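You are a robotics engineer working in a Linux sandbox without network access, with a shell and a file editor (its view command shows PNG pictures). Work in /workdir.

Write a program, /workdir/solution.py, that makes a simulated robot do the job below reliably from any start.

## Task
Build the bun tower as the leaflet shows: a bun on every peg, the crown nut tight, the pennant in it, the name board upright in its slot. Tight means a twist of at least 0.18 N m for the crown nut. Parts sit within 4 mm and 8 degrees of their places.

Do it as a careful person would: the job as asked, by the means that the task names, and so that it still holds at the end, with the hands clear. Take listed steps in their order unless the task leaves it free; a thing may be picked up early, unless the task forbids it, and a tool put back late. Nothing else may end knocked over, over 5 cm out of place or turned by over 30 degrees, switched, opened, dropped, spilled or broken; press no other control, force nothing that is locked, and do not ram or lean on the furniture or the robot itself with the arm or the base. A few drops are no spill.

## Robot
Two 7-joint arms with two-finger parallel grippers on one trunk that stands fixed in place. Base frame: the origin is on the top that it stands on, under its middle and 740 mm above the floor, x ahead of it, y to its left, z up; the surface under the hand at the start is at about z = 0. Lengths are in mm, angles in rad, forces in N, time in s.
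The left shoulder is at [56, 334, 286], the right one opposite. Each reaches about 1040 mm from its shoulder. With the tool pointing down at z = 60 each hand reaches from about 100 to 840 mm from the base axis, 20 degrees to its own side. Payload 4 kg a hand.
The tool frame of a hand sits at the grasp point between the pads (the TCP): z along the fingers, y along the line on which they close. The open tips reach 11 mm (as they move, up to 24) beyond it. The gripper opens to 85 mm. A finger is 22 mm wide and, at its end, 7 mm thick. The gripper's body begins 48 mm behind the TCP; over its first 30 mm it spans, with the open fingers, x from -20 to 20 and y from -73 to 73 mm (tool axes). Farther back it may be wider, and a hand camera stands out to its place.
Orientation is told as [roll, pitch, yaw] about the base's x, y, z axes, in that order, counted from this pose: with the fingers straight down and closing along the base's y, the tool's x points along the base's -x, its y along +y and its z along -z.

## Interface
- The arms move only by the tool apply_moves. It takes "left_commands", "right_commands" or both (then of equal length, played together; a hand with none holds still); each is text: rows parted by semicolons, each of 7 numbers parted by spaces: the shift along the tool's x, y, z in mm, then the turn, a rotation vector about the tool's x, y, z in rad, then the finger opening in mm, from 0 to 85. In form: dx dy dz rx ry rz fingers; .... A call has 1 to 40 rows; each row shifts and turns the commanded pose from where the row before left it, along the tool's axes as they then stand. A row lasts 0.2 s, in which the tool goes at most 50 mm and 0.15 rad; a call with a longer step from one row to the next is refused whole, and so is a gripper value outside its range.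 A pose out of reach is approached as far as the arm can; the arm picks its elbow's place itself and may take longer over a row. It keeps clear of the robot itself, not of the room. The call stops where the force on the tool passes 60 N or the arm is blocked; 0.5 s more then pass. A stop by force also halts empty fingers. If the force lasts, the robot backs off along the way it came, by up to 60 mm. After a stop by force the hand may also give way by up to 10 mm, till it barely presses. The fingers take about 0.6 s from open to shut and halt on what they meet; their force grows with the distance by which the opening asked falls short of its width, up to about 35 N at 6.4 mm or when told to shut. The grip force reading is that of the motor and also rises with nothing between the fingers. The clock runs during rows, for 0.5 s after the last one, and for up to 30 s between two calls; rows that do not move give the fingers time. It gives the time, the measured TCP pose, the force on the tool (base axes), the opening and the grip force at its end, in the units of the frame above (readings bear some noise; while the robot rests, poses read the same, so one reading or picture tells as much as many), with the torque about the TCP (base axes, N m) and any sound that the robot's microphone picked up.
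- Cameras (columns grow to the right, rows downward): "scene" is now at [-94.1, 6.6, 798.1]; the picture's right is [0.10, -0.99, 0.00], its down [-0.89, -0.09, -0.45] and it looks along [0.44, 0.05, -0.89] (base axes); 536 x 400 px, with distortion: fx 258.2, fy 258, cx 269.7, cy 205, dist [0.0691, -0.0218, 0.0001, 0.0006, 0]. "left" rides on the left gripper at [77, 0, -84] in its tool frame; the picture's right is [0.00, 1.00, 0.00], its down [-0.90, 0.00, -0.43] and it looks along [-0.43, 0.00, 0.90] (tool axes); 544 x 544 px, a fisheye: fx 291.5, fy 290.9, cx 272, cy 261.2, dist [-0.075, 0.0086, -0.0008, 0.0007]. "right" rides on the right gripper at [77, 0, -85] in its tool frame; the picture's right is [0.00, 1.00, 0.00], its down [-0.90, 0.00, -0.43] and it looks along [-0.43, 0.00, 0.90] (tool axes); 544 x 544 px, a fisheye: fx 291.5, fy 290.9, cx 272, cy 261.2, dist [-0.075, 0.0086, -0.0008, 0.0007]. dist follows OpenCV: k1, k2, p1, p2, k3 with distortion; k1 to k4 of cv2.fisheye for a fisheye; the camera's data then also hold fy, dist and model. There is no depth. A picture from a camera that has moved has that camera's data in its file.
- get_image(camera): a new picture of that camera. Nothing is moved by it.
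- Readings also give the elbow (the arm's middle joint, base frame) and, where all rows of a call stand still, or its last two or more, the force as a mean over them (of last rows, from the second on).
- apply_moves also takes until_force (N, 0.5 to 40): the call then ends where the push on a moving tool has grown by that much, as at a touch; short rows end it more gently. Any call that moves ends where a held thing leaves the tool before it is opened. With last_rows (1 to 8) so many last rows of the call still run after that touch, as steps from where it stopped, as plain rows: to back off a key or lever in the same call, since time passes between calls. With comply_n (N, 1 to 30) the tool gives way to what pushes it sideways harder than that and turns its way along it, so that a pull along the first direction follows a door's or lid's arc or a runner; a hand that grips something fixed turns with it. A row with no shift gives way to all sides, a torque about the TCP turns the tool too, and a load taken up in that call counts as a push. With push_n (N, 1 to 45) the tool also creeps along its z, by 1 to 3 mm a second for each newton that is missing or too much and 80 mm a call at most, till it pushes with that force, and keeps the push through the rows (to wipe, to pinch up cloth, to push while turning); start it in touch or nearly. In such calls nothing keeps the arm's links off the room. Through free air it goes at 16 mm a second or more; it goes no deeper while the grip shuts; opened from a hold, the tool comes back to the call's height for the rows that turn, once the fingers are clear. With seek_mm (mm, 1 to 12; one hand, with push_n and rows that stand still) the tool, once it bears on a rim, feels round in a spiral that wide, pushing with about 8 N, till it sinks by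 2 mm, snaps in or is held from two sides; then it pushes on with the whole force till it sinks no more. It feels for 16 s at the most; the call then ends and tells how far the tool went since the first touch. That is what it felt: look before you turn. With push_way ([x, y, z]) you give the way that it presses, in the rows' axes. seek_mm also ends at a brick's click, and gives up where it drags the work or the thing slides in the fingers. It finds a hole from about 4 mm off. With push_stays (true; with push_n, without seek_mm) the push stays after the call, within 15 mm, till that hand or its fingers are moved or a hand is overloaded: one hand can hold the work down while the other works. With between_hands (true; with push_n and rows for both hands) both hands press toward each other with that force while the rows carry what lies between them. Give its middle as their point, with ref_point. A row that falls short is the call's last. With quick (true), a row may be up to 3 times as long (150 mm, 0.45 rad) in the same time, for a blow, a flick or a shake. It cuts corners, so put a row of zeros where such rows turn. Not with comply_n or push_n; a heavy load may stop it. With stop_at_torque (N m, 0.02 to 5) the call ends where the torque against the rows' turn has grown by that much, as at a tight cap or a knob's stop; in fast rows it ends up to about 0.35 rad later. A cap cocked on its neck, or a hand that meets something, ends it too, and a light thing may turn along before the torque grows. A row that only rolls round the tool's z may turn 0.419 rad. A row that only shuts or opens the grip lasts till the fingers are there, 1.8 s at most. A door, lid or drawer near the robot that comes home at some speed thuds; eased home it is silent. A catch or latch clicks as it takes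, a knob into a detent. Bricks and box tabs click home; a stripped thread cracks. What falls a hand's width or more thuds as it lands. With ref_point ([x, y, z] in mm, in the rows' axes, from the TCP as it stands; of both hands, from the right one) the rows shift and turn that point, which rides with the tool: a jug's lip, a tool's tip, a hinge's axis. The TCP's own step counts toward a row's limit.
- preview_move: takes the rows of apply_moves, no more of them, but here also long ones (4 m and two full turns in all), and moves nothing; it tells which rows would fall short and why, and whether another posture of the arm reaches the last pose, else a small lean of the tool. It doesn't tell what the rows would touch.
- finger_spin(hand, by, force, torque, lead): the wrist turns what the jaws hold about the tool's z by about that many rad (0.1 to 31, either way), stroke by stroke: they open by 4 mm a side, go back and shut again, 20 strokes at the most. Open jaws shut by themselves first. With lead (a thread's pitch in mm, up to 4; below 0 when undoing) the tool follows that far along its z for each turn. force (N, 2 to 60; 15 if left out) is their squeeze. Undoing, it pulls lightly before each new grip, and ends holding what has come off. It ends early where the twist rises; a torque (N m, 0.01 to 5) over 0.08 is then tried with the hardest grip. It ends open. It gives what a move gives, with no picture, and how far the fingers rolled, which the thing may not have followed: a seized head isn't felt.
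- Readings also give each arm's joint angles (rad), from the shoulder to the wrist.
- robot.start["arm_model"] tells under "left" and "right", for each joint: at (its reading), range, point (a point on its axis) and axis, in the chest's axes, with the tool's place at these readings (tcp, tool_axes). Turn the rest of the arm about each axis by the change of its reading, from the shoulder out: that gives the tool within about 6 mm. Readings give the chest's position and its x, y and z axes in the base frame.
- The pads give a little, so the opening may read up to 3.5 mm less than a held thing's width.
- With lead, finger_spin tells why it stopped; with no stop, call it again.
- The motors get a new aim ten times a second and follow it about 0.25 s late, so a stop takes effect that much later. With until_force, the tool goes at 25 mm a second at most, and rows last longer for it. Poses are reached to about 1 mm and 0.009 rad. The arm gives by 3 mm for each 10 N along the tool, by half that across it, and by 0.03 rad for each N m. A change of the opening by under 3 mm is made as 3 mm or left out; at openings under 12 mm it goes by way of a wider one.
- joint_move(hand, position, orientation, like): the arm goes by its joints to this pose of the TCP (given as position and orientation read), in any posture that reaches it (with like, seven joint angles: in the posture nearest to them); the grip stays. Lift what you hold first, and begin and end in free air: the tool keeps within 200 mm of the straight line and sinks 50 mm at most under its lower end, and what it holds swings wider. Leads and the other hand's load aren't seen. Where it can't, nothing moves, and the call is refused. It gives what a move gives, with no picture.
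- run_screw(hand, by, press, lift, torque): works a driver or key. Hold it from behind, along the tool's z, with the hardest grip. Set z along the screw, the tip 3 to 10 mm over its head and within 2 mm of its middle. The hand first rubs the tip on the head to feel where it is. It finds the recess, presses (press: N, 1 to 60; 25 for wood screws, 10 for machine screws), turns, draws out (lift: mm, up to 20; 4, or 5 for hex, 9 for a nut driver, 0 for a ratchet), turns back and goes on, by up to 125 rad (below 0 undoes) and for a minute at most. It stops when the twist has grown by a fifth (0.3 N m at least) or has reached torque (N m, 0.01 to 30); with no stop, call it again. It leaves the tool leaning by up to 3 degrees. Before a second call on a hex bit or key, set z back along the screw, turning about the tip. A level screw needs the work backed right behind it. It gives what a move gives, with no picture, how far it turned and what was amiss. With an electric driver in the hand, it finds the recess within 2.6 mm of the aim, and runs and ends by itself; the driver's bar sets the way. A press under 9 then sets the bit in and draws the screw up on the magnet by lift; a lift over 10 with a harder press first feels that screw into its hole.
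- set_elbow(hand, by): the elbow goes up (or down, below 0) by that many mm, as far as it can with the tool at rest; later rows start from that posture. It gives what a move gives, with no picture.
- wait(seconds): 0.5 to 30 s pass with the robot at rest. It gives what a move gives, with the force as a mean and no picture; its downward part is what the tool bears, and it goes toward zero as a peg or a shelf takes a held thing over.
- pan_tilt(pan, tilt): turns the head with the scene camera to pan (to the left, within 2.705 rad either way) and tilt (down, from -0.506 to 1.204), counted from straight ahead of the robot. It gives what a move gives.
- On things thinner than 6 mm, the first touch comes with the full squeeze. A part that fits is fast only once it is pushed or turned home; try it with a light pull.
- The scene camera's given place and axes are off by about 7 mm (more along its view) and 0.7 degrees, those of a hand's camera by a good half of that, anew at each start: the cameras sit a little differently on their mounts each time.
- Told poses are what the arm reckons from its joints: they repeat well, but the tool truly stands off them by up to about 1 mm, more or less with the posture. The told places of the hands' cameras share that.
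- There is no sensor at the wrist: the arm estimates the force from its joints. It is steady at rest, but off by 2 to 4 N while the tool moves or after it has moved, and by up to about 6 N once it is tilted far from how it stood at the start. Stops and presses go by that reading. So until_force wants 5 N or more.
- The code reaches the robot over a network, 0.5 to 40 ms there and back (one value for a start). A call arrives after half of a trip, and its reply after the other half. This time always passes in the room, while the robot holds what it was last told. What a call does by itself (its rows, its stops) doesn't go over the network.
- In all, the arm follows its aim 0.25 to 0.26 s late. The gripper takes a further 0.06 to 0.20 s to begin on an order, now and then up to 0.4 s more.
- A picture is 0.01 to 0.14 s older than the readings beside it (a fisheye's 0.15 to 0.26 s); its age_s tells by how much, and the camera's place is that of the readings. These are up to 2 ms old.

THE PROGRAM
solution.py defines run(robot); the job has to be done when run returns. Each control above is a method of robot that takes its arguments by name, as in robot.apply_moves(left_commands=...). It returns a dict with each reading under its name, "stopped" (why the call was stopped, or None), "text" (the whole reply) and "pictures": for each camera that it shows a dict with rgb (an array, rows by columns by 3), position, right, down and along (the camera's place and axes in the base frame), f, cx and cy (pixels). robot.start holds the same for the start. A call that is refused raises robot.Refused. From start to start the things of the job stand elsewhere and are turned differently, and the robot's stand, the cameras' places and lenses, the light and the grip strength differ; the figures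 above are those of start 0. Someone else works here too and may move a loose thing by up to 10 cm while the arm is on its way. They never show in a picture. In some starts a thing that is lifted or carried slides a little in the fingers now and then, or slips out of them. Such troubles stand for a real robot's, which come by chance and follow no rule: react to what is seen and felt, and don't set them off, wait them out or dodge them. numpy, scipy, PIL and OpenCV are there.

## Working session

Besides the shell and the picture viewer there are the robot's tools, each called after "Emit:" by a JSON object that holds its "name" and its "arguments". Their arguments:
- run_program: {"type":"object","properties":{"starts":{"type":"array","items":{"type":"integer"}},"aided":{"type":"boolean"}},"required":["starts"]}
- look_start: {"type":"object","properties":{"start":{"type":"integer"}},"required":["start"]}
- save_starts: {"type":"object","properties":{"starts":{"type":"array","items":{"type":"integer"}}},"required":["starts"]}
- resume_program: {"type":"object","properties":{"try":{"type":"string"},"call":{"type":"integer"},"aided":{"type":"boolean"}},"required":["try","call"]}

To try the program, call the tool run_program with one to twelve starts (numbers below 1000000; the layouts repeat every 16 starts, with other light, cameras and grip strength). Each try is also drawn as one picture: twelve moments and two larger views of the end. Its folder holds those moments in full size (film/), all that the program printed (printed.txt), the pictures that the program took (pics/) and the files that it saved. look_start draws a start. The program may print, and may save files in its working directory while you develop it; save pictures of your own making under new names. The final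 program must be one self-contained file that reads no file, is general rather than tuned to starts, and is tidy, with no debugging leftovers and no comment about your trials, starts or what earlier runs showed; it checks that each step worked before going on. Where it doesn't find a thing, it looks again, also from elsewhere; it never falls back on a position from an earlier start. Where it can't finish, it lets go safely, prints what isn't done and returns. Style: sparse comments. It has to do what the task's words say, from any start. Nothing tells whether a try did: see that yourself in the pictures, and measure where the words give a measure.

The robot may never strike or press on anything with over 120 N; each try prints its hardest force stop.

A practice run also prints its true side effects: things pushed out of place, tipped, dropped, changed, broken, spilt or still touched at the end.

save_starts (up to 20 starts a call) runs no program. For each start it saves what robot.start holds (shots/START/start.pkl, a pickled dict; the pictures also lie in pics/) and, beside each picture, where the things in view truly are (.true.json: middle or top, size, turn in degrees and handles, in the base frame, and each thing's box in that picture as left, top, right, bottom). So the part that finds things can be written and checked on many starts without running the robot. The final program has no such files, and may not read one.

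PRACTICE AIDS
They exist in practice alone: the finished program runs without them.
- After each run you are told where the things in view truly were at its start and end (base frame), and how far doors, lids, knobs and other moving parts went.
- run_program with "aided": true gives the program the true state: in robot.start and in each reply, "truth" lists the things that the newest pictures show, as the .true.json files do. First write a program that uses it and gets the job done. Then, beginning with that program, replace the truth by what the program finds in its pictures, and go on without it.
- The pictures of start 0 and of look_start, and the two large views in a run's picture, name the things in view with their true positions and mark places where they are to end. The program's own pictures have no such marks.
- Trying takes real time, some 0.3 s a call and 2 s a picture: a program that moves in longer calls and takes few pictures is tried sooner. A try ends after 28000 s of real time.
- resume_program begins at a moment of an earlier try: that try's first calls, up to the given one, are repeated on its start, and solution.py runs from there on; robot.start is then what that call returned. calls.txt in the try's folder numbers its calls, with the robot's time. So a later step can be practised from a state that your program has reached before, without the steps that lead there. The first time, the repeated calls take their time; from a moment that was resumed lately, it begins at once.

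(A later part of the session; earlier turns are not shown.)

```bash
cd /workdir && cat src/p0_head.py src/p2_arm.py
```

```text
"""Build the bun tower: buns and tiers in the leaflet's order, then crown nut, pennant and name board."""
import contextlib
import itertools
from collections import Counter, namedtuple

import cv2
import numpy as np
from scipy import ndimage
from scipy.optimize import least_squares
from scipy.spatial.transform import Rotation

UP = np.array([0.0, 0.0, 1.0])


def unit(v):
    return v / (np.linalg.norm(v, axis=-1, keepdims=True) + 1e-12)


def wrap(angle, period=2 * np.pi):
    return (angle + period / 2) % period - period / 2


def turned(vector):
    return Rotation.from_rotvec(vector).as_matrix()


def heading(angle):
    return np.array([np.cos(angle), np.sin(angle), 0.0])


def headings(count):
    return np.arange(count) * 2 * np.pi / count


def bearing(v):
    return np.arctan2(v[..., 1], v[..., 0])


def apart(a, b):
    return np.hypot(a[..., 0] - b[..., 0], a[..., 1] - b[..., 1])


class Pose(namedtuple("Pose", "position rotation")):
    @staticmethod
    def upright(position, yaw=0.0):
        return Pose(np.array(position, float), turned(UP * yaw))

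    @property
    def yaw(self):
        return bearing(self.rotation[:, 0])

    @property
    def tilt(self):
        return np.arccos(np.clip(self.rotation[2, 2], -1, 1))

    def carry(self, points):
        return np.asarray(points, float) @ self.rotation.T + self.position

    def __matmul__(self, other):
        return Pose(self.carry(other.position), self.rotation @ other.rotation)

    def inverse(self):
        return Pose(-self.position @ self.rotation, self.rotation.T)

    def shifted(self, by):
        return Pose(self.position + by, self.rotation)

    def raised(self, by):
        return self.shifted(UP * by)

    def spun(self, angle):
        return Pose(self.position, self.rotation @ turned(UP * angle))




FINGERS_DOWN = np.diag([-1.0, 1.0, -1.0])
UPPER_ARM, FOREARM, WRIST, NEAREST, FARTHEST, MOST_BEND = 420.8, 314.3, 309.5, 262.0, 715.0, 1.97
HAND_BODY = np.vstack([(0, 0, -95, 38), (0, 0, -130, 40), (77, 0, -84, 24), (55, 0, -115, 24),
                       box([0], [0], range(-175, -320, -45), [48])])


class Setback(Exception):
    """A step went wrong in a way that is worth a fresh look and another try."""


class Unfinished(Exception):
    """The job cannot be completed."""


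def tool_axes(facing, lean=0.0):
    """Fingers down, the camera on the side `facing`, the wrist leaning to that side by `lean`."""
    out = heading(facing)
    x, z = np.cos(lean) * out - np.sin(lean) * UP, -np.sin(lean) * out - np.cos(lean) * UP
    return np.array([x, np.cross(z, x), z]).T


def rotation_vector(rotation):
    return Rotation.from_matrix(rotation).as_rotvec()


def angle_between(pose, other):
    return np.linalg.norm(rotation_vector(pose.rotation.T @ other.rotation))


def finger_tip(gap):
    return np.interp(gap, (0, 22, 44, 68, 85), (23.7, 24, 21.8, 16.7, 10.6))


def hand_shape(gap):
    """Spheres (x, y, z, radius) in the tool's frame that cover the hand, its camera and the wrist."""
    tip, half = finger_tip(gap), gap / 2
    finger = [(x, half + 3.5, tip - back, 3.6) for x in (-7.5, 0, 7.5) for back in (3.5, 14, 25)]
    for side in (-1, 1):
        finger += [(5 * side, half + 11, tip - 38, 9), (10 * side, half + 22, tip - 52, 10),
                   (10 * side, half / 2 + 14, -60, 10), (5 * side, 55, -72, 15)]
    return np.vstack([finger, np.multiply(finger, (1, -1, 1, 1)), HAND_BODY])


def lowest(shape, pose):
    return min(pose.carry(shape[:, :3])[:, 2] - shape[:, 3])


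class Arm:
    def __init__(self, robot, name):
        self.robot, self.name = robot, name
        self.inward = 1 if name == "right" else -1
        self.shoulder = np.array([60.0, -330.0 * self.inward, 286.0])
        self.mount, self.marks = np.zeros(6), []
        self.opening = 85.0
        self.read(robot.start)
        self.aim = self.pose

    def read(self, reply):
        self.reply = reply
        rotation = Rotation.from_euler("xyz", reply[self.name + "_orientation"]).as_matrix() @ FINGERS_DOWN
        self.pose = Pose(np.array(reply[self.name + "_position"], float), rotation)
        self.gap = reply[self.name + "_finger_gap"]
        self.force = np.array(reply[self.name + "_force"], float)
        self.joints = reply[self.name + "_joint angles"]

    def polar(self, pose):
        """The wrist's azimuth and distance from the shoulder's axis, and the hand's turn against that azimuth."""
        wrist = pose.position - WRIST * pose.rotation[:, 2] - self.shoulder
        return bearing(wrist), np.hypot(*wrist[:2]), wrap(bearing(pose.rotation[:, 0]) - bearing(wrist))

    def forearm(self, pose):
        """The wrist's distance from the shoulder and the forearm's slope, with the elbow up."""
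        wrist = pose.position - WRIST * pose.rotation[:, 2] - self.shoulder
        stretch = np.linalg.norm(wrist)
        crook = np.arccos(np.clip((FOREARM ** 2 + stretch ** 2 - UPPER_ARM ** 2) / (2 * FOREARM * stretch), -1, 1))
        return stretch, np.arcsin(wrist[2] / stretch) - crook

    def spare_reach(self, pose):
        (azimuth, radius, _), (stretch, slope) = self.polar(pose), self.forearm(pose)
        back, aside, along = pose.rotation[:, 2] @ tool_axes(azimuth, -np.pi / 2 - slope)
        bend = min(MOST_BEND - np.arccos(np.clip(along, -1, 1)), abs(aside) - back)
        return min(stretch - NEAREST, FARTHEST - stretch, radius - 150, 250 * bend, 200 * (2.2 - abs(azimuth)))

    def station(self, azimuth, radius, turn, z):
        azimuth, turn = azimuth * self.inward, turn * self.inward
        position = self.shoulder + radius * heading(azimuth)
        return Pose(np.array([*position[:2], z]), tool_axes(azimuth + turn))

    def rows(self, poses, step):
        rows, (position, rotation) = [], self.aim
        for pose in poses:
            shift, turn = pose.position - position, rotation_vector(rotation.T @ pose.rotation)
            count = int(np.ceil(max(np.linalg.norm(shift) / step, np.linalg.norm(turn) / 0.145, 1e-6)))
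            for _ in range(count):
                rows.append((*(shift @ rotation / count), *(turn / count)))
                rotation = rotation @ turned(turn / count)
            position = pose.position
        return rows

    def text(self, rows):
        return ";".join(" ".join(f"{value:.5f}" for value in (*row, self.opening)) for row in rows)

    def move(self, *poses, step=45.0, rest=0, **options):
        """Go through the poses in straight lines; False if the arm was stopped or fell short."""
        rows = self.rows(poses, step) + [(0,) * 6] * rest
        for first in range(0, len(rows), 40):
            self.read(self.robot.apply_moves(**{self.name + "_commands": self.text(rows[first:first + 40])}, **options))
            if self.reply["stopped"] or "out of reach" in self.reply["text"]:
                self.aim = self.pose
                return False
        self.aim = poses[-1] if poses else self.aim
        drift = self.pose.position - self.aim.position
        astray = np.linalg.norm(drift) > 12 or angle_between(self.pose, self.aim) > 0.05
        if astray or "push_n" in options:
            self.aim = self.pose
        elif np.linalg.norm(drift) > 1.6:
            self.aim = self.aim.shifted(0.7 * drift)
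        return not astray

    def has_struck(self):
        return any(words in (self.reply["stopped"] or "") for words in ("blocked", "force"))

    def raise_elbow(self):
        """Undo a sideways lean of the elbow, but not where its highest place is behind the shoulder."""
        ahead = self.polar(self.pose)[1] - FOREARM * np.cos(self.forearm(self.pose)[1])
        if abs(self.joints[2]) > 0.9 and ahead > 80:
            with contextlib.suppress(self.robot.Refused):
                self.read(self.robot.set_elbow(hand=self.name, by=300))
                self.aim = self.pose
                note("elbow", self.reply[self.name + "_joint angles"], self.reply["stopped"])

    def unwind(self):
        """With the upper arm upright, turn the shoulder's first and third joints back against each other."""
        like = [float(self.polar(self.pose)[0]), 0, 0, self.joints[3], 0, *self.joints[5:]]
        here = {key: list(self.reply[f"{self.name}_{key}"]) for key in ("position", "orientation")}
        with contextlib.suppress(self.robot.Refused):
            self.read(self.robot.joint_move(hand=self.name, like=like, **here))
            self.aim = self.pose
            note("unwind", like, self.reply["text"])

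    def fingers(self, opening):
        self.opening = opening
        self.move(rest=2)

    def spin(self, angle):
        """Turn the nut; gives how far that takes it down its thread, and whether it ended at the full twist."""
        lead = float(np.copysign(PITCH, angle))
        self.read(self.robot.finger_spin(hand=self.name, by=angle, force=30, torque=TWIST, lead=lead))
        self.aim, self.opening = self.pose, self.gap
        return lead * abs(self.reply["fingers rolled"]) / (2 * np.pi), "twist" in (self.reply["stopped"] or "")

    def path(self, goal, height, straighten, fits):
        """Up to `height`, round the shoulder without winding the wrist past its stop, and down to the goal."""
        ends = []
        for pose in (self.aim, goal):
            azimuth, radius, turn = self.polar(pose)
            tilt = rotation_vector(tool_axes(azimuth + turn).T @ pose.rotation)
            ends.append(np.array([azimuth, radius, turn, *tilt]))
        wound = self.inward * self.joints[6]
        ends[0][2] = wound + wrap(ends[0][2] - wound)
        nearest = ends[0][2] + wrap(ends[1][2] - ends[0][2])
        ends[1][2] = nearest if abs(nearest) < 3.3 else ends[1][2]
        change = ends[1] - ends[0]
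        sweep = abs(change[0] + change[2]) + np.linalg.norm(change[3:])
        count = int(max(sweep / 0.14, np.hypot(change[0] * max(ends[0][1], ends[1][1]), change[1]) / 43)) + 1
        poses = []
        for k, (azimuth, radius, turn, *tilt) in enumerate(np.linspace(*ends, count + 1)):
            rotation = tool_axes(azimuth + turn) @ turned(np.multiply(tilt, 1 - straighten * np.sin(np.pi * k / count)))
            place = (self.shoulder + radius * heading(azimuth) + WRIST * rotation[:, 2]) * (1, 1, 0) + height * UP
            drawn_in = (Pose(place - by * heading(azimuth), rotation) for by in np.arange(0, radius - 300, 5))
            poses.append(next(filter(fits, drawn_in), Pose(place, rotation)))
        return poses + [goal]

    def picture(self):
        return View(self.robot.get_image(camera=self.name)["pictures"][self.name], self.mount)

    def calibrate(self, view, seen):
        for thing, pose in seen:
            if thing.kind.turns > 2:
                point = pose.position + UP * thing.kind.contours[0].points[:, 2].max()
                blur = np.hypot(0.4, 0.3 * view.pixel_size(point))
                self.marks.append((thing.serial, *view.told, (point - view.position) @ view.axes, point[2], blur))
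        if self.marks:
            self.mount = mount_error(self.marks)
```

```bash
cd /workdir && cat src/p5_table.py src/p6_plan.py
```

```text
class Thing:
    serials = itertools.count()

    def __init__(self, kind, pose):
        self.kind, self.pose, self.serial = kind, pose, next(self.serials)
        self.picture, self.coarseness, self.votes, self.best_vote, self.inspected = None, np.inf, 0.0, 0.0, False

    def could_be(self, kind, pose):
        small = (kind.part or kind).turns == FACINGS
        reach = 30 if kind is self.kind or small else 75
        return kind.name == self.kind.name and apart(pose.position, self.pose.position) < reach

    def update(self, view, kind, pose, score):
        """Take a sighting in; False if it has the thing lying another way than a better one had."""
        size = view.pixel_size(pose.position)
        vote = score / max(size, 0.8)
        if kind is not self.kind and vote < self.best_vote:
            return False
        moved = kind is not self.kind or apart(pose.position, self.pose.position) > 3 + 5 * size
        if moved or size < max(1.2 * self.coarseness, 0.9):
            self.kind, self.pose, self.coarseness = kind, pose, size
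        self.picture, self.votes, self.best_vote = view.picture, self.votes + vote, max(self.best_vote, vote)
        return True

    def shows_in(self, view):
        """Whether the thing is in a close picture, if not by the search of the whole picture, then by its outline."""
        kind = self.kind
        if self.picture is not view.picture:
            if kind.part:
                _, pose, share = fit_fallen(view, kind, self.pose)
            else:
                contours = [BOARD_EDGE] if kind is BOARD else kind.contours
                pose, share = fit(view, contours, self.pose, (4, 4, 0, 0, 0, 0.1 * (kind.turns < 3)), reach=4)
            if share > (0.64 if kind is NUT else 0.8 if kind is BOARD else 0.5):
                self.update(view, kind, pose, share)
        return self.picture is view.picture


def cylinders(kind, pose):
    body = np.array(kind.body, float)
    tops = pose.carry(body[:, [0, 1, 3]])
    return np.c_[tops[:, :2], body[:, 2], tops[:, 2]]


def distance_to(points, posts):
    side = apart(points[..., None, :], posts) - posts[:, 2]
    over = points[..., None, 2] - posts[:, 3]
    distance = np.hypot(np.maximum(side, 0), np.maximum(over, 0)) + np.minimum(np.maximum(side, over), 0)
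    return distance.min(axis=-1, initial=500.0)


class Table:
    """The loose parts, the tower as far as it is built, and the space that has been seen to be free."""
    CELL = 10.0
    VOXELS = np.float32(np.mgrid[-300:850:CELL, -1250:950:CELL, CELL:300:CELL]).transpose(1, 2, 3, 0)
    AHEAD = np.array([heading(angle) for angle in np.linspace(-0.5, 0.5, 21)])

    def __init__(self):
        self.free = np.zeros(self.VOXELS.shape[:3], bool)
        self.doubts = np.zeros(self.VOXELS.shape[:3], int)
        self.bare = np.zeros(self.VOXELS.shape[:2])
        self.wall = self.room = None
        self.things, self.built, self.mislaid = [], [], None
        self.base, self.heading_known, self.twists = None, True, [0.0] * len(DECKS)

    @property
    def level(self):
        return sum(seat.kind.name in TIERS for seat in self.built)

    def carve(self, view, seen=()):
        """Whatever lies on a line of sight to bare wood or to a known thing is free."""
        wood = cv2.medianBlur(np.uint8(view.mask["wood"]), 3)
        clear = wood.copy()
        for thing, pose in seen:
            for x, y, radius, top in cylinders(thing.kind, pose):
                hull = view.project(lathe((radius + 7, 0), (radius + 7, top + 3)) + (x, y, 0))
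                cv2.fillConvexPoly(clear, cv2.convexHull(np.int32(hull)), 1)
        clear = cv2.erode(clear, np.ones((5, 5), np.uint8), borderValue=0)
        lit = cv2.erode(cv2.medianBlur(np.uint8(1 - view.mask["dark"]), 7), np.ones((9, 9), np.uint8), borderValue=0)

        def seen_against(points, *masks):
            pixels = np.moveaxis(view.project(points), -1, 0)[::-1]
            below = points[..., 2] < view.position[2] - 0.4 * apart(points, view.position)
            return [below & (ndimage.map_coordinates(mask, pixels, order=0) > 0) for mask in masks]

        open_question = ~self.free
        self.free[open_question], in_sight = seen_against(self.VOXELS[open_question], clear, lit)
        self.doubts[open_question] += in_sight
        bare, in_sight = seen_against(self.VOXELS[:, :, 0], wood, lit)
        self.bare += 0.35 * (bare | in_sight) * (bare - self.bare)
        self.wall, self.room = self.far_edge(), None

    def far_edge(self):
        """Normals and distances of three lines that run closely along the far edge of the table."""
        ahead = self.VOXELS[:, :, 0][ndimage.binary_opening(self.free[:, :, 0], iterations=2)] @ self.AHEAD.T
        distances = ahead.max(axis=0, initial=0.0)
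        first = np.argmax((ahead > distances - 80).sum(axis=0)[1:-1])
        return self.AHEAD[first:first + 3], distances[first:first + 3]

    def solid(self):
        """Voxels that were in sight more than once, never proved free, and stand on others like them."""
        solid = ~self.free & (self.doubts > 1)
        for z in range(1, solid.shape[2]):
            overhang = (np.ones((1, 1)), np.ones((3, 3)), None)[z % 3]
            solid[:, :, z] &= ndimage.binary_dilation(solid[:, :, z - 1], overhang)
        return solid

    def spots(self, radius):
        """Places on the table with room for a disc, and by how much each was not seen to be bare of late."""
        room, lately = (ndimage.distance_transform_edt(mask, self.CELL)[::3, ::3]
                        for mask in (self.free[:, :, 0], self.bare > 0.55))
        places = self.VOXELS[::3, ::3, 0] * (1, 1, 0)
        usable = np.minimum(room, distance_to(places, self.posts())) > radius
        return places[usable], np.maximum(radius - lately[usable], 0)

    def take_in(self, view):
        """Update everything from the picture of an empty hand; gives the things seen, with their poses in it."""
        self.things = [thing for thing in self.things if not self.is_gone(view, thing)]
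        if self.base:
            self.follow_tower(view)
        found = [sighting for sighting in sightings(view) if not self.base or not (
            sighting.kind is BASE or self.hidden_by_tower(view, sighting.pose.position + 20 * UP))]
        seen = {}
        for kind, pose, score in itertools.chain(found, self.strays(view) if self.mislaid else ()):
            near = [thing for thing in self.things if thing.could_be(kind, pose)]
            if not near:
                near = [Thing(kind, pose)]
                self.things += near
            if near[0].update(view, kind, pose, score):
                seen[near[0]] = pose
        self.carve(view, seen.items())
        return seen.items()

    def strays(self, view):
        """Sightings of the mislaid kind of part where it may have fallen: on the table or on the top deck."""
        part, deck = self.mislaid, DECKS[self.level]
        face = deck.seat + deck.face

        def has_room(place):
            if place[2] > 1:
                buns = [self.place_of(seat).position for seat in self.built if seat.kind is BUN and seat.deck == self.level]
                return 20 < apart(place, self.base.position) < deck.radius and all(apart(place, bun) > 32 for bun in buns)
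            near = apart(self.VOXELS[:, :, 0], place) < 35
            was_bare = near.any() and self.free[near, 0].mean() > 0.4
            return (was_bare or part.turns < FACINGS) and not self.hidden_by_tower(view, place + 12 * UP)

        def plausible(place):
            stamped = part is BUN and view.share("red", lathe((4, 30), (8, 30), (12, 30)) + place) > 0.06
            return has_room(place) and not stamped

        if part is BUN:
            yield from (sighting for sighting in find_buns(view, face) if has_room(sighting.pose.position))
        for z in (0, face):
            yield from find_fallen(view, part, z, plausible)

    @staticmethod
    def is_gone(view, thing):
        *_, radius, top = thing.kind.body[0]
        probes = thing.pose.carry(circle(0.4 * radius, 0.85 * top))
        return thing.kind.turns > 2 and view.pixel_size(probes[0]) < 1.6 and view.share("wood", probes) > 0.85

    def hidden_by_tower(self, view, point):
        return distance_to(np.linspace(point, view.position, 60), self.tower(rod=False)).min() < 0

    def candidates(self, kind):
        things = [thing for thing in self.things if thing.kind.name == kind.name]
        most = max((thing.votes for thing in things), default=0)
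        if kind is not BUN:
            return sorted(things, key=lambda thing: -thing.votes)[:1]
        return sorted(things, key=lambda t: (t.votes < 0.1 * most, apart(t.pose.position, self.base.position)))

    def forget(self, thing):
        self.things = [other for other in self.things if other is not thing]

    def deck(self, level):
        return self.base @ Pose.upright(UP * DECKS[level].seat, DECKS[level].first + self.twists[level])

    def place_of(self, seat):
        return self.base.spun(self.twists[seat.deck] if seat.kind is BUN else 0) @ seat.pose

    def tower(self, rod=True):
        if not self.base:
            return np.zeros((0, 4))
        posts = np.vstack([cylinders(BASE, self.base)] + [cylinders(s.kind, self.place_of(s)) for s in self.built])
        return posts if rod else posts[posts[:, 2] > 10]

    def posts(self, ignore=None):
        return np.vstack([self.tower()] + [cylinders(t.kind, t.pose) for t in self.things if t is not ignore])

    def follow_tower(self, view, trust=0.7):
        """Measure the top deck anew and move the whole tower with it; False if it does not show well enough."""
        level = self.level
        deck, before = DECKS[level], self.deck(level)
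        size = view.pixel_size(before.position)
        pose, share = fit(view, deck.kind.contours, before, (6, 6, 0, 0, 0, 0), reach=5)
        if share < 0.3:
            discs = [pose for pose, _ in find_discs(view, deck, deck.seat, 0.3)]
            if not discs or apart(discs[0].position, before.position) > 130:
                return False
            pose = Pose(discs[0].position, before.rotation)
        shift = pose.position - before.position
        if np.linalg.norm(shift) > 3 + 5 * size:
            self.base, self.heading_known = self.base.shifted(shift), False
        elif size < 1.15:
            turn = deck_turn(view, deck, pose, [s.peg for s in self.built if s.deck == level and s.kind is BUN])
            turn *= trust if abs(turn) < 0.06 else 1
            self.base = self.base.shifted(shift * (trust + 0.2)).spun(0 if level else turn)
            self.twists[level] += turn if level else 0
        if not self.heading_known:
            faced, score = face_slot(view, self.base.position)
            if score > 0.55:
                self.base, self.heading_known = faced, True
        return True

    def follow_slot(self, view):
        pose, share = fit(view, SLOT, self.base @ SLOT_PLACE, (5, 5, 0, 0, 0, 0.08), reach=6)
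        if share > 0.5:
            self.base = pose @ SLOT_PLACE.inverse()
        return share > 0.5 or self.follow_tower(view)

    def clearance(self, shape, poses, ignore=None, floor=0.0):
        """How far a shape of spheres stays from everything, at each of the poses."""
        if self.room is None:
            self.room = ndimage.distance_transform_edt(~self.solid(), sampling=self.CELL)
        points = np.array([pose.carry(shape[:, :3]) for pose in poses])
        posts = self.posts(ignore)
        posts = posts[(posts[:, 3] > floor + 1) & (apart(posts[:, None], points[:, 0]).min(axis=1) < 300)]
        cells = np.moveaxis((points - self.VOXELS[0, 0, 0]) / self.CELL, -1, 0)
        unknown = ndimage.map_coordinates(self.room, cells, order=1, mode="nearest")
        unknown = np.where(points[..., 2] < 300, unknown, np.inf)
        return (np.minimum.reduce([distance_to(points, posts), unknown, self.to_wall(points)]) - shape[:, 3]).min(axis=1)

    def to_wall(self, points):
        normals, distances = self.wall
        return (distances - points @ normals.T).min(axis=-1) + 5


Pick = namedtuple("Pick", "effort thing arm grip facing")
HOVER, LOOK_UNDER, LIFT = 70.0, 55.0, 60.0
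RELAY = 12.0  # the effort of setting a part down on the way and taking it anew
MOST_TILT = 0.85  # let go with less tilt than this, a round part drops onto its foot


def backed(pose, by):
    return pose.shifted(-by * pose.rotation[:, 2])


def grasp(part, grip, facing):
    """The tool's pose for a grip on a part."""
    rotation, tip = tool_axes(facing, grip.lean), finger_tip(grip.width)
    offset = part.rotation[:, 2] * grip.height - rotation[:, 2] * (tip - grip.depth)
    corner = offset[2] - tip * np.cos(grip.lean) - 11 * abs(np.sin(grip.lean))
    return Pose(part.position + offset + UP * max(grip.floor - corner, 0), rotation)


def stance(kind, hold):
    """A held part brought as nearly upright as the hand can lean: the table under it, in the tool's frame, and its tilt."""
    lean = np.arctan2(-hold.rotation[0, 2], -hold.rotation[2, 2])
    tool = Pose(np.zeros(3), tool_axes(0, np.clip(lean, -1.45, 1.12)))
    part = tool @ hold
    floor = min(part.position[2] - kind.body[0][2] * np.sin(part.tilt), lowest(HAND_BODY, tool) - 5)
    return tool.inverse() @ Pose.upright((*part.position[:2], floor), part.yaw), part.tilt


def goes_straight_in(kind, pose):
    """Whether a part, taken as it is, sits in the fingers exactly enough to be seated."""
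    return not kind.part or kind.part.turns < 3 and pose.tilt < 0.12


def part_shape(kind):
    """Small spheres that fill a part's outline."""
    grid = box(*2 * [range(-84, 85, 14)], (4, 18, 32, 46))
    return np.c_[grid, np.full(len(grid), 6)][distance_to(grid, np.array(kind.body, float)) < 2]


class Planner:
    def __init__(self, table, arms):
        self.table, self.arms, self.failures = table, arms, []

    def effort(self, arm, shape, poses, **options):
        """How awkward it is to go through the poses; infinite if they cannot be used."""
        spare = min(arm.spare_reach(pose) for pose in poses)
        usable = spare > 0 and lowest(shape, poses[0]) > 0
        room = self.table.clearance(shape, poses, **options).min() if usable else 0
        if room < 1:
            return np.inf
        turn = abs(arm.polar(poses[0])[2])
        failed = sum(who is arm and np.linalg.norm(where.position - poses[0].position) < 130
                     and angle_between(where, poses[0]) < 0.5 for who, where in self.failures)
        crowding = max(1 - apart(backed(poses[0], 250).position, arm.shoulder * (1, -1, 1)) / 190, 0)
        strain = 0.15 * turn + 5 * max(turn - 2.5, 0) + max(1 - spare / 50, 0) ** 2
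        return 12 / (room + 2) + strain + 10 * crowding + 4 * np.log1p(failed)

    def picking(self, arm, thing, tool):
        poses = [tool, backed(tool, HOVER / 2), backed(tool, HOVER), tool.raised(LIFT)]
        return self.effort(arm, hand_shape(thing.kind.opening), poses, ignore=thing, floor=thing.pose.position[2])

    def seating(self, arm, seat, tool):
        kind = seat.kind
        if tool.rotation[2, 2] > (-0.98 if kind is NUT else -0.6) or kind is NUT and abs(arm.polar(tool)[2]) > 1.6:
            return np.inf
        poses = [tool, backed(tool, HOVER / 2), backed(tool, HOVER), tool.raised(kind.entry / 2),
                 tool.raised(kind.entry + LOOK_UNDER)]
        return self.effort(arm, hand_shape(kind.opening), poses, floor=self.table.place_of(seat).position[2])

    def righting(self, arm, thing, tool, seat):
        """The effort of going on from a grip on a fallen part."""
        kind, hold = seat.kind, tool.inverse() @ thing.pose @ thing.kind.lie
        if goes_straight_in(thing.kind, thing.pose):
            tools = (self.table.place_of(seat).spun(turn) @ hold.inverse() for turn in headings(kind.turns))
            return min(self.seating(arm, seat, tool) for tool in tools)
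        _, tilt = stance(kind, hold)
        return 6 * tilt if kind.turns > 2 and tilt < MOST_TILT else np.inf

    def pick(self, thing, seat):
        """The easiest way to take a thing so that it can be seated or righted; failing that, to take it at all."""
        kind, target = thing.kind, self.table.place_of(seat)
        facings, options = headings(kind.sides), []
        for arm, (rank, grip) in itertools.product(self.arms, enumerate(kind.grips)):
            if 0.3 * rank > min((option.effort for option in options), default=np.inf) - 1.5:
                continue
            tools = [grasp(thing.pose, grip, thing.pose.yaw + facing) for facing in facings]
            picks = np.array([self.picking(arm, thing, tool) for tool in tools])
            if picks.min() < np.inf and not kind.part:
                seats = [self.seating(arm, seat, grasp(target, grip, target.yaw + facing)) for facing in facings]
                seats = np.tile(np.reshape(seats, (kind.turns, -1)).min(axis=0), kind.turns)
            for k in np.flatnonzero(picks < np.inf):
                onward = self.righting(arm, thing, tools[k], seat) if kind.part else seats[k]
                effort = picks[k] + min(onward, np.inf if kind is PENNANT else RELAY) + 0.3 * rank
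                options.append(Pick(effort, thing, arm, grip, thing.pose.yaw + facings[k]))
        return min((option for option in options if option.effort < np.inf), key=lambda o: o.effort, default=None)

    def turn_to_seat(self, load, seat):
        """Which of its equal headings a held part is best seated in; None if it has to be set down first."""
        tools = {turn: load.tool_for(self.table.place_of(seat), turn) for turn in headings(seat.kind.turns)}
        efforts = {turn: self.seating(load.arm, seat, tool) for turn, tool in tools.items()}
        best = min(efforts, key=efforts.get)
        return best if efforts[best] < RELAY and goes_straight_in(load.taken_as, load.origin) else None

    def spare_place(self, arm, kind, hold, seat):
        """A tool pose that sets a held part down on bare table, from where it can be taken on toward its seat."""
        spots, doubt = self.table.spots(max(np.hypot(x, y) + radius for x, y, radius, _ in kind.body) + 30)
        strain = sum(np.maximum(abs(apart(spots, other.shoulder) - 450) - 100, 0) for other in self.arms)
        options = []
        for spot in spots[np.argsort(strain + 0.4 * apart(spots, arm.pose.position) + 15 * doubt)][:300:3]:
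            things = [Thing(kind, Pose.upright(spot, turn)) for turn in headings(12)]
            efforts = [self.picking(arm, thing, thing.pose @ hold.inverse()) for thing in things]
            for k in np.argsort(efforts)[:12 if kind.sides == 2 else 1]:
                if efforts[k] < np.inf:
                    onward = self.pick(things[k], seat)
                    options.append((efforts[k] + (onward.effort if onward else 3 * RELAY), things[k].pose @ hold.inverse()))
            if sum(effort < RELAY for effort, _ in options) > 8:
                break
        return min(options, key=lambda option: option[0])[1] if options else None

    def viewpoint(self, arms, place, distance, facing):
        """An arm and a pose from which its camera looks at a place, from about the side `facing`."""
        options = []
        for arm, aside, lean, back in itertools.product(arms, (0, 0.5, -0.5), (0.3, 0, 0.55, -0.3), (0, 60)):
            pose = backed(Pose(place, tool_axes(facing + aside, lean)), distance + back)
            amiss = abs(aside) + 2 * abs(lean - 0.3) + back / 50
            options.append((self.effort(arm, hand_shape(85), [pose]) + amiss, arm, pose))
        effort, arm, pose = min(options, key=lambda option: option[0])
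        return (arm, pose) if effort < 6 else None

    def route(self, arm, shape, goal):
        """The lowest path to the goal that keeps well clear of everything, else the best one, and whether it is clear."""
        def fits(pose):
            return arm.spare_reach(pose) > -3 and all(self.table.to_wall(pose.carry(shape[:, :3])) > shape[:, 3] + 25)

        routes = []
        least = max(arm.aim.position[2], goal.position[2])
        tightest = min(self.table.clearance(shape, [arm.aim])[0], 0) - 3
        for height, straighten in itertools.product(np.arange(least, max(least + 1, 420), 25), (0, 1)):
            poses = arm.path(goal, height, straighten, fits)
            ends = [Pose(position, pose.rotation) for pose, other in ((poses[0], arm.aim), (poses[-2], goal))
                    for position in np.linspace(pose.position, other.position, 8, endpoint=False)]
            across, upright = (self.table.clearance(shape, part).min() for part in (poses[:-1], ends))
            short = np.maximum([-15 - arm.spare_reach(pose) for pose in poses], 0)
            lack = max(24 - across, 0) + 3 * max(-upright, -across, 0) + 0.3 * (short[0] + max(short[1:]))
            routes.append((lack + 0.01 * height + 0.1 * straighten, poses, min(across, upright + 10) > tightest))
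            if not lack:
                break
        return min(routes, key=lambda route: route[0])[1:]
```

```bash
cd /workdir && cat src/p7_job.py
```

```text
class Load:
    """A part in a hand; `hold` is its pose in the tool's frame."""

    def __init__(self, arm, thing):
        self.arm, self.width, self.refusals = arm, arm.gap, 0
        self.kind, self.taken_as, self.origin = thing.kind.part or thing.kind, thing.kind, thing.pose
        view = arm.picture()
        middle = arm.pose.inverse().carry(thing.pose.carry(UP * thing.kind.grips[0].height))
        centred = thing.pose.shifted(-arm.pose.rotation[:, 1] * middle[1])
        turn = 0.05 * (self.kind.turns < 3)
        pose, _ = fit(view, thing.kind.contours, centred, (2, 2, 0, 0, 0, turn), reach=2.5)
        self.hold = arm.pose.inverse() @ pose @ thing.kind.lie
        self.bias = self.measure(view)[0].inverse() @ self.hold

    def measure(self, view):
        """The part's pose in the tool's frame; it is taken to have tipped only where a mere slide fits worse."""
        tool, pivot = self.arm.pose, self.kind.grips[0].height
        slid, tipped = (fit(view, self.kind.contours, tool @ self.hold, (0, 0.7, 5, 0.2 * tip, tip, 0.2 * tip),
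                            tool.rotation, pivot, reach=4) for tip in (0, 0.15))
        pose, share = tipped if tipped[1] > slid[1] + 0.1 else slid
        return tool.inverse() @ pose, share

    def follow(self, view):
        """Take up any slide in the fingers; False if the part no longer sits where it can be seated."""
        seen, share = self.measure(view)
        change = self.hold.inverse() @ seen @ self.bias
        note("in hand", change.position, rotation_vector(change.rotation) * 1000, round(share, 2))
        if share > 0.4 and (np.linalg.norm(change.position) > 1.0 or change.tilt > 0.03):
            self.hold = seen @ self.bias
        if self.kind.name in TIERS:
            turn = peg_turn(view, TIERS[self.kind.name], self.arm.pose @ self.hold, 0.25)
            note("tier turn", turn and round(np.degrees(turn), 1))
            self.hold = self.hold.spun(turn or 0.0)
        return share > 0.4

    def tool_for(self, place, turn=0.0):
        return place.spun(turn) @ self.hold.inverse()

    def resting(self):
        """The kind as which the part is set down, and its hold as such: upright where it will stand, else as it lay."""
        if self.taken_as.part and self.kind.turns > 2:
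            hold, tilt = stance(self.kind, self.hold)
            if tilt < MOST_TILT + 0.1:
                return self.kind, hold
        return self.taken_as, self.hold @ self.taken_as.lie.inverse()

    def shape(self):
        part = part_shape(self.kind)
        return np.vstack([hand_shape(self.width), np.c_[self.hold.carry(part[:, :3]), part[:, 3]]])


class Builder:
    # (azimuth, distance from the shoulder, turn of the hand), mirrored for the left arm
    STATIONS = {"left": [(0.65, 430, -2.3), (0.15, 500, 0), (-0.2, 380, 2.2)],
                "right": [(0.9, 420, 2.2), (0.55, 520, 0.3), (0, 380, -2), (-0.55, 500, 0), (-1.2, 450, 0)]}
    MORE_STATIONS = [(azimuth, radius, turn) for radius, turn in ((560, 1.6), (300, 0), (560, -1.6), (400, 2.6))
                     for azimuth in (-1.5, -1.0, -0.5, 0, 0.5, 1.0, 1.4)]

    def __init__(self, robot):
        self.robot = robot
        self.arms = [Arm(robot, "left"), Arm(robot, "right")]
        self.table = Table()
        self.planner = Planner(self.table, self.arms)
        self.load = self.seat = None
        self.parked, self.screwed, self.knocks = set(), 0.0, 0

    def build(self):
        self.survey()
        for self.seat in leaflet():
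            self.table.mislaid = None
            self.persist(self.fill, 24, f"the {self.seat.kind.name} could not be seated")
            if self.seat.kind is NUT:
                self.persist(self.tighten, 4, "the crown nut could not be tightened")

    def persist(self, step, tries, failure):
        for _ in range(tries):
            try:
                if step(self.seat):
                    return
            except Setback as setback:
                print(f"{self.seat.kind.name}: {setback}")
        raise Unfinished(failure)

    def fill(self, seat):
        """One more step toward having a part on its seat; True once it is there."""
        if not self.load:
            self.fetch(seat)
        else:
            self.load.arm.move(rest=3)
            if not self.holds():
                return self.recover(seat)
        return self.install(seat)

    # Moving and looking

    def travel(self, arm, goal):
        for other in self.arms:
            if other is not arm and other not in self.parked:
                self.park(other)
        self.parked.discard(arm)
        self.go(arm, goal)

    def go(self, arm, goal):
        arm.raise_elbow()
        if abs(arm.joints[2]) > 1.9:
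            self.follow_route(arm, arm.station(np.clip(arm.polar(arm.aim)[0] * arm.inward, -1.2, 0.8), 312, 0, 360))
            arm.unwind()
        self.follow_route(arm, goal)

    def follow_route(self, arm, goal):
        shape = self.load.shape() if self.load and self.load.arm is arm else hand_shape(arm.opening)
        start, (route, clear) = arm.aim, self.planner.route(arm, shape, goal)
        note("clear" if clear else "CREEP")
        if arm.move(*route, rest=2, **({} if clear else {"until_force": 12})):
            return
        if arm.has_struck():
            way = np.array([pose.position for pose in (start, *route)]) - arm.pose.position
            back = way[max(np.argmin(np.linalg.norm(way, axis=1)) - 1, 0)]
            arm.move(arm.pose.shifted(30 * unit(back)), step=15, rest=2)
            self.knocks += 1
            if self.knocks > 2:
                raise Unfinished("the hands keep meeting something that they do not see")
        if not self.load or self.holds():
            self.planner.failures.append((arm, goal))
        if self.load:
            self.load.refusals += 0.5
        raise Setback(f"the {arm.name} arm stopped on its way")

    def park(self, arm):
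        poses = [arm.station(azimuth, radius, 1.0, 350) for radius in (520, 380) for azimuth in (-1.4, -1.7)]
        try:
            self.go(arm, next((pose for pose in poses if self.is_open(pose)), poses[-1]))
        except Setback:
            if arm.polar(arm.pose)[0] * arm.inward > -0.6:
                raise
        self.parked.add(arm)

    def is_open(self, pose):
        return self.table.clearance(hand_shape(85), [pose])[0] > 15

    def study(self, arm, view):
        arm.calibrate(view, self.table.take_in(view))
        return view

    def look(self, arm):
        return self.study(arm, arm.picture())

    def visit(self, arm, pose):
        """Look from a pose; None if it cannot be reached."""
        try:
            arm.opening = 85.0
            self.travel(arm, pose)
        except Setback:
            return None
        return self.look(arm)

    def inspect(self, place, distance, arms=None):
        """Look at a place from three sides in turn."""
        for side in (0.0, 2.1, -2.1):
            nearest = min(arms or self.arms, key=lambda arm: apart(arm.shoulder, place))
            found = self.planner.viewpoint(arms or self.arms, place, distance, bearing(place - nearest.shoulder) + side)
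            view = found and self.visit(*found)
            if view:
                yield view

    def survey(self):
        pictures = self.robot.start["pictures"]
        scene = View(pictures["scene"])
        self.table.carve(scene)
        taken = [(arm, pictures[arm.name]) for arm in self.arms]
        for arm, picture in taken:
            self.study(arm, View(picture))
            arm.move(arm.aim.raised(max(340 - arm.aim.position[2], 0)))
        for arm in self.arms:
            for station in self.STATIONS[arm.name]:
                pose = arm.station(*station, 335)
                view = self.is_open(pose) and self.visit(arm, pose)
                taken += [(arm, view.picture)] if view else []
            buns = [thing.pose.position for thing in self.table.things if thing.kind is BUN]
            if buns:
                handy = arm.shoulder + 430 * heading(0.5 * arm.inward)
                views = self.inspect(min(buns, key=lambda place: apart(place, handy)), 150, [arm])
                taken += [(arm, view.picture) for view in views]

        # Start afresh, now that it is known how the cameras sit.
        self.table = self.planner.table = Table()
        self.table.carve(scene)
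        mounts = {arm: arm.mount for arm in self.arms}
        for arm in self.arms:
            arm.marks.clear()
        for arm, picture in taken:
            self.study(arm, View(picture, mounts[arm]))
        base = self.search(BASE)[0]
        self.table.things.remove(base)
        self.table.base = base.pose

    def trace(self, kind, *places):
        """Look at the places in turn till one more part of a kind is known, however it lies."""
        self.table.mislaid = kind
        known = set(self.table.things)
        for place in places:
            for _ in self.inspect(place * (1, 1, 0), 220):
                pass
            if any(thing.kind.name == kind.name and thing.votes > 0.9 for thing in set(self.table.things) - known):
                return

    def search(self, kind):
        """The loose things of a kind; if none is known, look all over the table."""
        stations = itertools.product(reversed(self.arms), self.MORE_STATIONS)
        while not self.table.candidates(kind):
            self.table.mislaid = self.table.base and kind
            arm, station = next(stations, (None, None))
            if not arm:
                raise Unfinished(f"no {kind.name} is to be found")
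            pose = arm.station(*station, 290)
            if self.is_open(pose):
                self.visit(arm, pose)
        return self.table.candidates(kind)

    # Taking a part

    def choose(self, seat):
        picks = []
        for thing in self.search(seat.kind)[:5]:
            pick = self.planner.pick(thing, seat)
            if pick and (pick.effort < 4 or thing.pose.position[2] > 20):
                return pick
            picks += [pick] if pick else []
        return min(picks, key=lambda pick: pick.effort, default=None)

    def fetch(self, seat):
        pick = self.choose(seat)
        thing = pick.thing if pick else self.search(seat.kind)[0]
        if not pick or pick.effort > RELAY and not thing.inspected:
            # What seems to be in the way may only be space that has not been seen yet.
            thing.inspected = True
            for place in (thing.pose.position, self.table.base.position):
                for _ in self.inspect(place, 340):
                    pass
            pick = self.choose(seat)
        if not pick:
            self.table.forget(thing)
            self.trace(seat.kind, thing.pose.position)
            raise Setback("no way to take it was seen")
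        self.take(pick, seat)

    def take(self, pick, seat):
        _, thing, arm, grip, facing = pick
        kind = thing.kind
        note("take", kind.name, thing.pose.position, arm.name, grip.lean, round(wrap(facing), 2), round(pick.effort, 1), "FALLEN %d" % np.degrees((thing.pose @ kind.lie).tilt) if kind.part else "")
        arm.opening = kind.opening
        planned = grasp(thing.pose, grip, facing)
        self.travel(arm, backed(planned, HOVER))
        if not thing.shows_in(self.look(arm)):
            self.table.forget(thing)
            if seat.kind is not BUN and not any(t.votes > 0.7 for t in self.table.candidates(seat.kind)):
                self.planner.failures.append((arm, planned))
                self.trace(seat.kind, thing.pose.position)
            raise Setback("it is not where it was")
        goal = grasp(thing.pose, grip, facing + wrap(thing.pose.yaw - facing, np.pi) * (kind.sides == 2))
        moved = thing.kind is not kind or np.linalg.norm(goal.position - planned.position) > 12
        if moved or self.planner.picking(arm, thing, goal) == np.inf:
            raise Setback("it has to be taken another way")
        reached = arm.move(backed(goal, HOVER - 10), goal, step=5, until_force=9)
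        reached = reached or np.linalg.norm(arm.pose.position - goal.position) < 2.5
        if reached:
            arm.fingers(0)
        if not reached or abs(arm.gap - grip.width) > (0.3 * grip.width if kind.part is BUN else 3):
            arm.fingers(kind.opening)
            arm.move(backed(arm.pose, HOVER), rest=2)
            self.planner.failures.append((arm, goal))
            self.look(arm)
            raise Setback("the fingers did not close on it")
        self.table.forget(thing)
        self.load = Load(arm, thing)
        if not arm.move(arm.aim.raised(5), arm.aim.raised(20), arm.aim.raised(LIFT), step=15) or not self.holds():
            raise Setback("it did not come up")

    def holds(self):
        return self.load.arm.gap > 0.62 * self.load.width

    def recover(self, seat):
        """Find a part that has left the fingers; True if it dropped onto its seat."""
        arm, origin, place = self.load.arm, self.load.origin.position, self.table.place_of(seat)
        here = arm.pose.position
        print(f"{seat.kind.name}: it fell from the fingers")
        self.load = None
        arm.fingers(seat.kind.opening)
        if apart(here, place.position) < 40:
            self.table.built.append(seat)
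            if any(sits_at(view, seat.kind, self.table.place_of(seat)) for view in self.inspect(place.position, 190)):
                self.table.things = [t for t in self.table.things if apart(t.pose.position, place.position) > 15]
                return True
            self.table.built.pop()
        self.trace(seat.kind, here, (here + origin) / 2, place.position, origin)
        return False

    # Seating a part

    def install(self, seat):
        load, arm, kind = self.load, self.load.arm, seat.kind
        turn = self.planner.turn_to_seat(load, seat)
        if turn is None or load.refusals > 1:
            return self.set_aside(seat)
        hover = load.tool_for(self.table.place_of(seat), turn).raised(kind.entry + LOOK_UNDER)
        note("install", kind.name, seat.peg, self.table.place_of(seat).position)
        self.travel(arm, hover)
        view = arm.picture()
        if not load.follow(view):
            load.refusals = 2
            raise Setback("it has shifted in the fingers")
        if not (self.table.follow_slot(view) if kind is BOARD else self.table.follow_tower(view, 0.35)):
            note("T?")
        goal = load.tool_for(self.table.place_of(seat), turn)
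        note("tower", True, self.table.base.position, np.degrees([self.table.base.yaw, *self.table.twists[1:]]), goal.position - hover.position)
        if apart(goal.position, hover.position) > 12:
            raise Setback("its seat is not where it was")
        if not (self.find_slot(goal) if kind is BOARD else self.insert(goal)):
            load.refusals += 1
            arm.move(arm.aim.raised(hover.position[2] - arm.aim.position[2]), step=15)
            raise Setback("it did not go in")
        if kind is BUN and seat.deck:
            self.square_tier(seat)
        self.let_go()
        return self.confirm(arm, seat)

    def lower(self, arm, goal, entry, aside=(0, 0)):
        """Straight down till the part bears, slowly where it enters and where it lands; gives the height left."""
        heights, height = [], arm.aim.position[2] - goal.position[2]
        while height > -3:
            height -= 5 if 12 < height < entry - 6 or height > entry + 10 else 2
            heights.append(height)
        if heights:
            place = arm.aim.position[:2] + aside
            arm.move(*(Pose(np.r_[place, goal.position[2] + z], arm.aim.rotation) for z in heights), until_force=6)
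        return arm.pose.position[2] - goal.position[2]

    def aim_above(self, goal, height):
        """Bring the held part over its seat, making up for what the arm falls short by."""
        arm, hold, above = self.load.arm, self.load.hold, goal.raised(height + 2)
        arm.move(above, step=12, rest=1)
        miss = (arm.pose @ hold).position - (above @ hold).position
        twist = rotation_vector(arm.pose.rotation @ above.rotation.T) * UP
        arm.move(Pose(arm.aim.position - 0.8 * miss * (1, 1, 0) - 2 * UP, turned(-0.6 * twist) @ above.rotation))

    def press_home(self, goal):
        """Lower again and again, giving way sideways, while the part still sinks; gives the height left."""
        arm, left = self.load.arm, np.inf
        at_rest = arm.force
        while True:
            aside = np.clip(0.35 * (arm.force - at_rest)[:2], -1.2, 1.2)
            before, left = left, self.lower(arm, goal, self.load.kind.entry, aside)
            note("left", round(left, 1))
            if not self.holds():
                raise Setback("it left the fingers")
            if left < 0.8 or before - left < 0.5:
                return left

    def insert(self, goal):
        arm, kind = self.load.arm, self.load.kind
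        self.aim_above(goal, kind.entry + 6)
        if self.press_home(goal) < (0.8 if kind is NUT else 3.5):
            return True
        arm.move(rest=2, push_n=6, seek_mm=4, push_way=(-UP @ arm.aim.rotation).round(4).tolist())
        return self.press_home(goal) < (1.3 if kind is NUT else 4.5)

    def find_slot(self, goal):
        """Try the board at small steps round the slot; feeling for it would tip the board in the fingers."""
        arm = self.load.arm
        steps = np.vstack([box(np.arange(-3, 4) * 1.2, [0], [0]), box((-1.8, -0.6, 0.6, 1.8), (-1.3, 1.3), [0])])
        for step in sorted(steps, key=np.linalg.norm):
            self.aim_above(goal.shifted(self.table.base.rotation @ step), BOARD.entry + 4)
            left = self.press_home(goal)
            if abs(left) < 4.5:
                return True
            arm.move(arm.aim.raised(BOARD.entry + 6 - left), step=8)
        return False

    def square_tier(self, seat):
        """A tier turns freely on the rod: take it by the bun just set to where the leaflet has it."""
        arm, ideal = self.load.arm, self.table.base @ seat.pose
        along = unit(np.cross(UP, ideal.position - self.table.base.position))
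        shift = along @ (ideal.position - (arm.pose @ self.load.hold).position)
        note("square", round(shift, 1))
        if abs(shift) > 0.8:
            arm.move(arm.aim.shifted(along * (shift + 0.5 * np.sign(shift))).raised(1), step=2, rest=1)
            self.table.twists[seat.deck] = 0.0

    def let_go(self):
        arm, opening = self.load.arm, self.load.kind.opening
        self.load = None
        arm.fingers(opening)
        self.withdraw(arm)

    @staticmethod
    def withdraw(arm):
        arm.move(backed(arm.aim, 10), backed(arm.aim, HOVER), step=20, rest=2)

    def put_down(self, seat):
        """Set the held part on the table, or the pennant back into its rack; gives the place."""
        arm, (kind, hold) = self.load.arm, self.load.resting()
        goal = self.load.tool_for(self.load.origin) if kind is PENNANT else self.planner.spare_place(arm, kind, hold, seat)
        if goal is None:
            goal = self.load.tool_for(self.load.origin @ self.load.taken_as.lie)
        note("down", (goal @ hold).position, "lying" if kind.part else "")
        self.travel(arm, goal.raised(35))
        self.lower(arm, goal, 0)
        self.let_go()
        return (goal @ hold).position

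    def set_aside(self, seat):
        arm, known = self.load.arm, set(self.table.things)
        tumbled = self.load.taken_as.part
        place = self.put_down(seat)
        if not tumbled:
            self.look(arm)
        if not any(thing.kind is seat.kind for thing in set(self.table.things) - known):
            self.trace(seat.kind, place)
        return False

    def confirm(self, arm, seat):
        colour, patch = seat.kind.patch
        self.table.built.append(seat)
        place = self.table.place_of(seat).position
        for view in itertools.chain([self.look(arm)], self.inspect(place, 190)):
            note("confirm", round(float(view.share(colour, self.table.place_of(seat).carry(patch))), 2), sits_at(view, seat.kind, self.table.place_of(seat)))
            if view.share(colour, self.table.place_of(seat).carry(patch)) > 0.3:
                return True
        self.table.built.pop()
        self.trace(seat.kind, place)
        raise Setback("it is not on its seat")

    def tighten(self, seat):
        """Spin the nut down its thread; True once it bears the full twist, and not from a jam on the way."""
        place = self.table.place_of(seat)
        tools = [grasp(place, NUT.grips[0], facing) for facing in headings(FACINGS)]
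        arm, tool = min(itertools.product(self.arms, tools),
                        key=lambda way: self.planner.seating(way[0], seat, way[1]) + (way[0] in self.parked))
        arm.opening = NUT.opening
        self.travel(arm, tool.raised(HOVER))
        self.look(arm)
        tool = tool.shifted(self.table.place_of(seat).position - place.position)
        tight = False
        if arm.move(tool.raised(HOVER - 10), tool.raised(-self.screwed), step=5, until_force=9):
            for _ in range(5):
                arm.move(Pose(tool.position - UP * self.screwed, tool_axes(arm.pose.yaw)), step=3, rest=1)
                sunk, tight = arm.spin(12.6)
                self.screwed = min(self.screwed + sunk, THREAD)
                note("spin", arm.pose.position, arm.reply["stopped"], arm.reply.get("fingers rolled"))
                if tight or sunk < 0.2:
                    break
            if tight and self.screwed < THREAD / 2:
                self.screwed, tight = max(self.screwed + arm.spin(-6.3)[0], 0), False
        arm.fingers(NUT.opening)
        self.withdraw(arm)
        if not tight:
            self.planner.failures.append((arm, tool))
        return tight

    def finish(self):
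        if self.load:
            with contextlib.suppress(Setback, Unfinished):
                self.put_down(self.seat)
        for arm in self.arms:
            with contextlib.suppress(Setback, Unfinished):
                self.park(arm)


def run(robot):
    builder = Builder(robot)
    try:
        builder.build()
        print("The bun tower is built.")
    except (Unfinished, robot.Refused) as reason:
        missing = Counter(seat.kind.name for seat in list(leaflet())[len(builder.table.built):])
        print(f"Not done: {reason}. Not on the tower: " + ", ".join(f"{n} x {name}" for name, n in missing.items()))
    builder.finish()
```

```bash
cd /workdir && (time python3 mock.py 026_start53 200) 2>&1 | tail -8; grep -c CREEP /tmp/mock/log.txt
```

```text
name board: it is not where it was
name board: it is not where it was
name board: it is not where it was
enough

real	2m56.720s
user	3m20.692s
sys	0m2.002s
0
```

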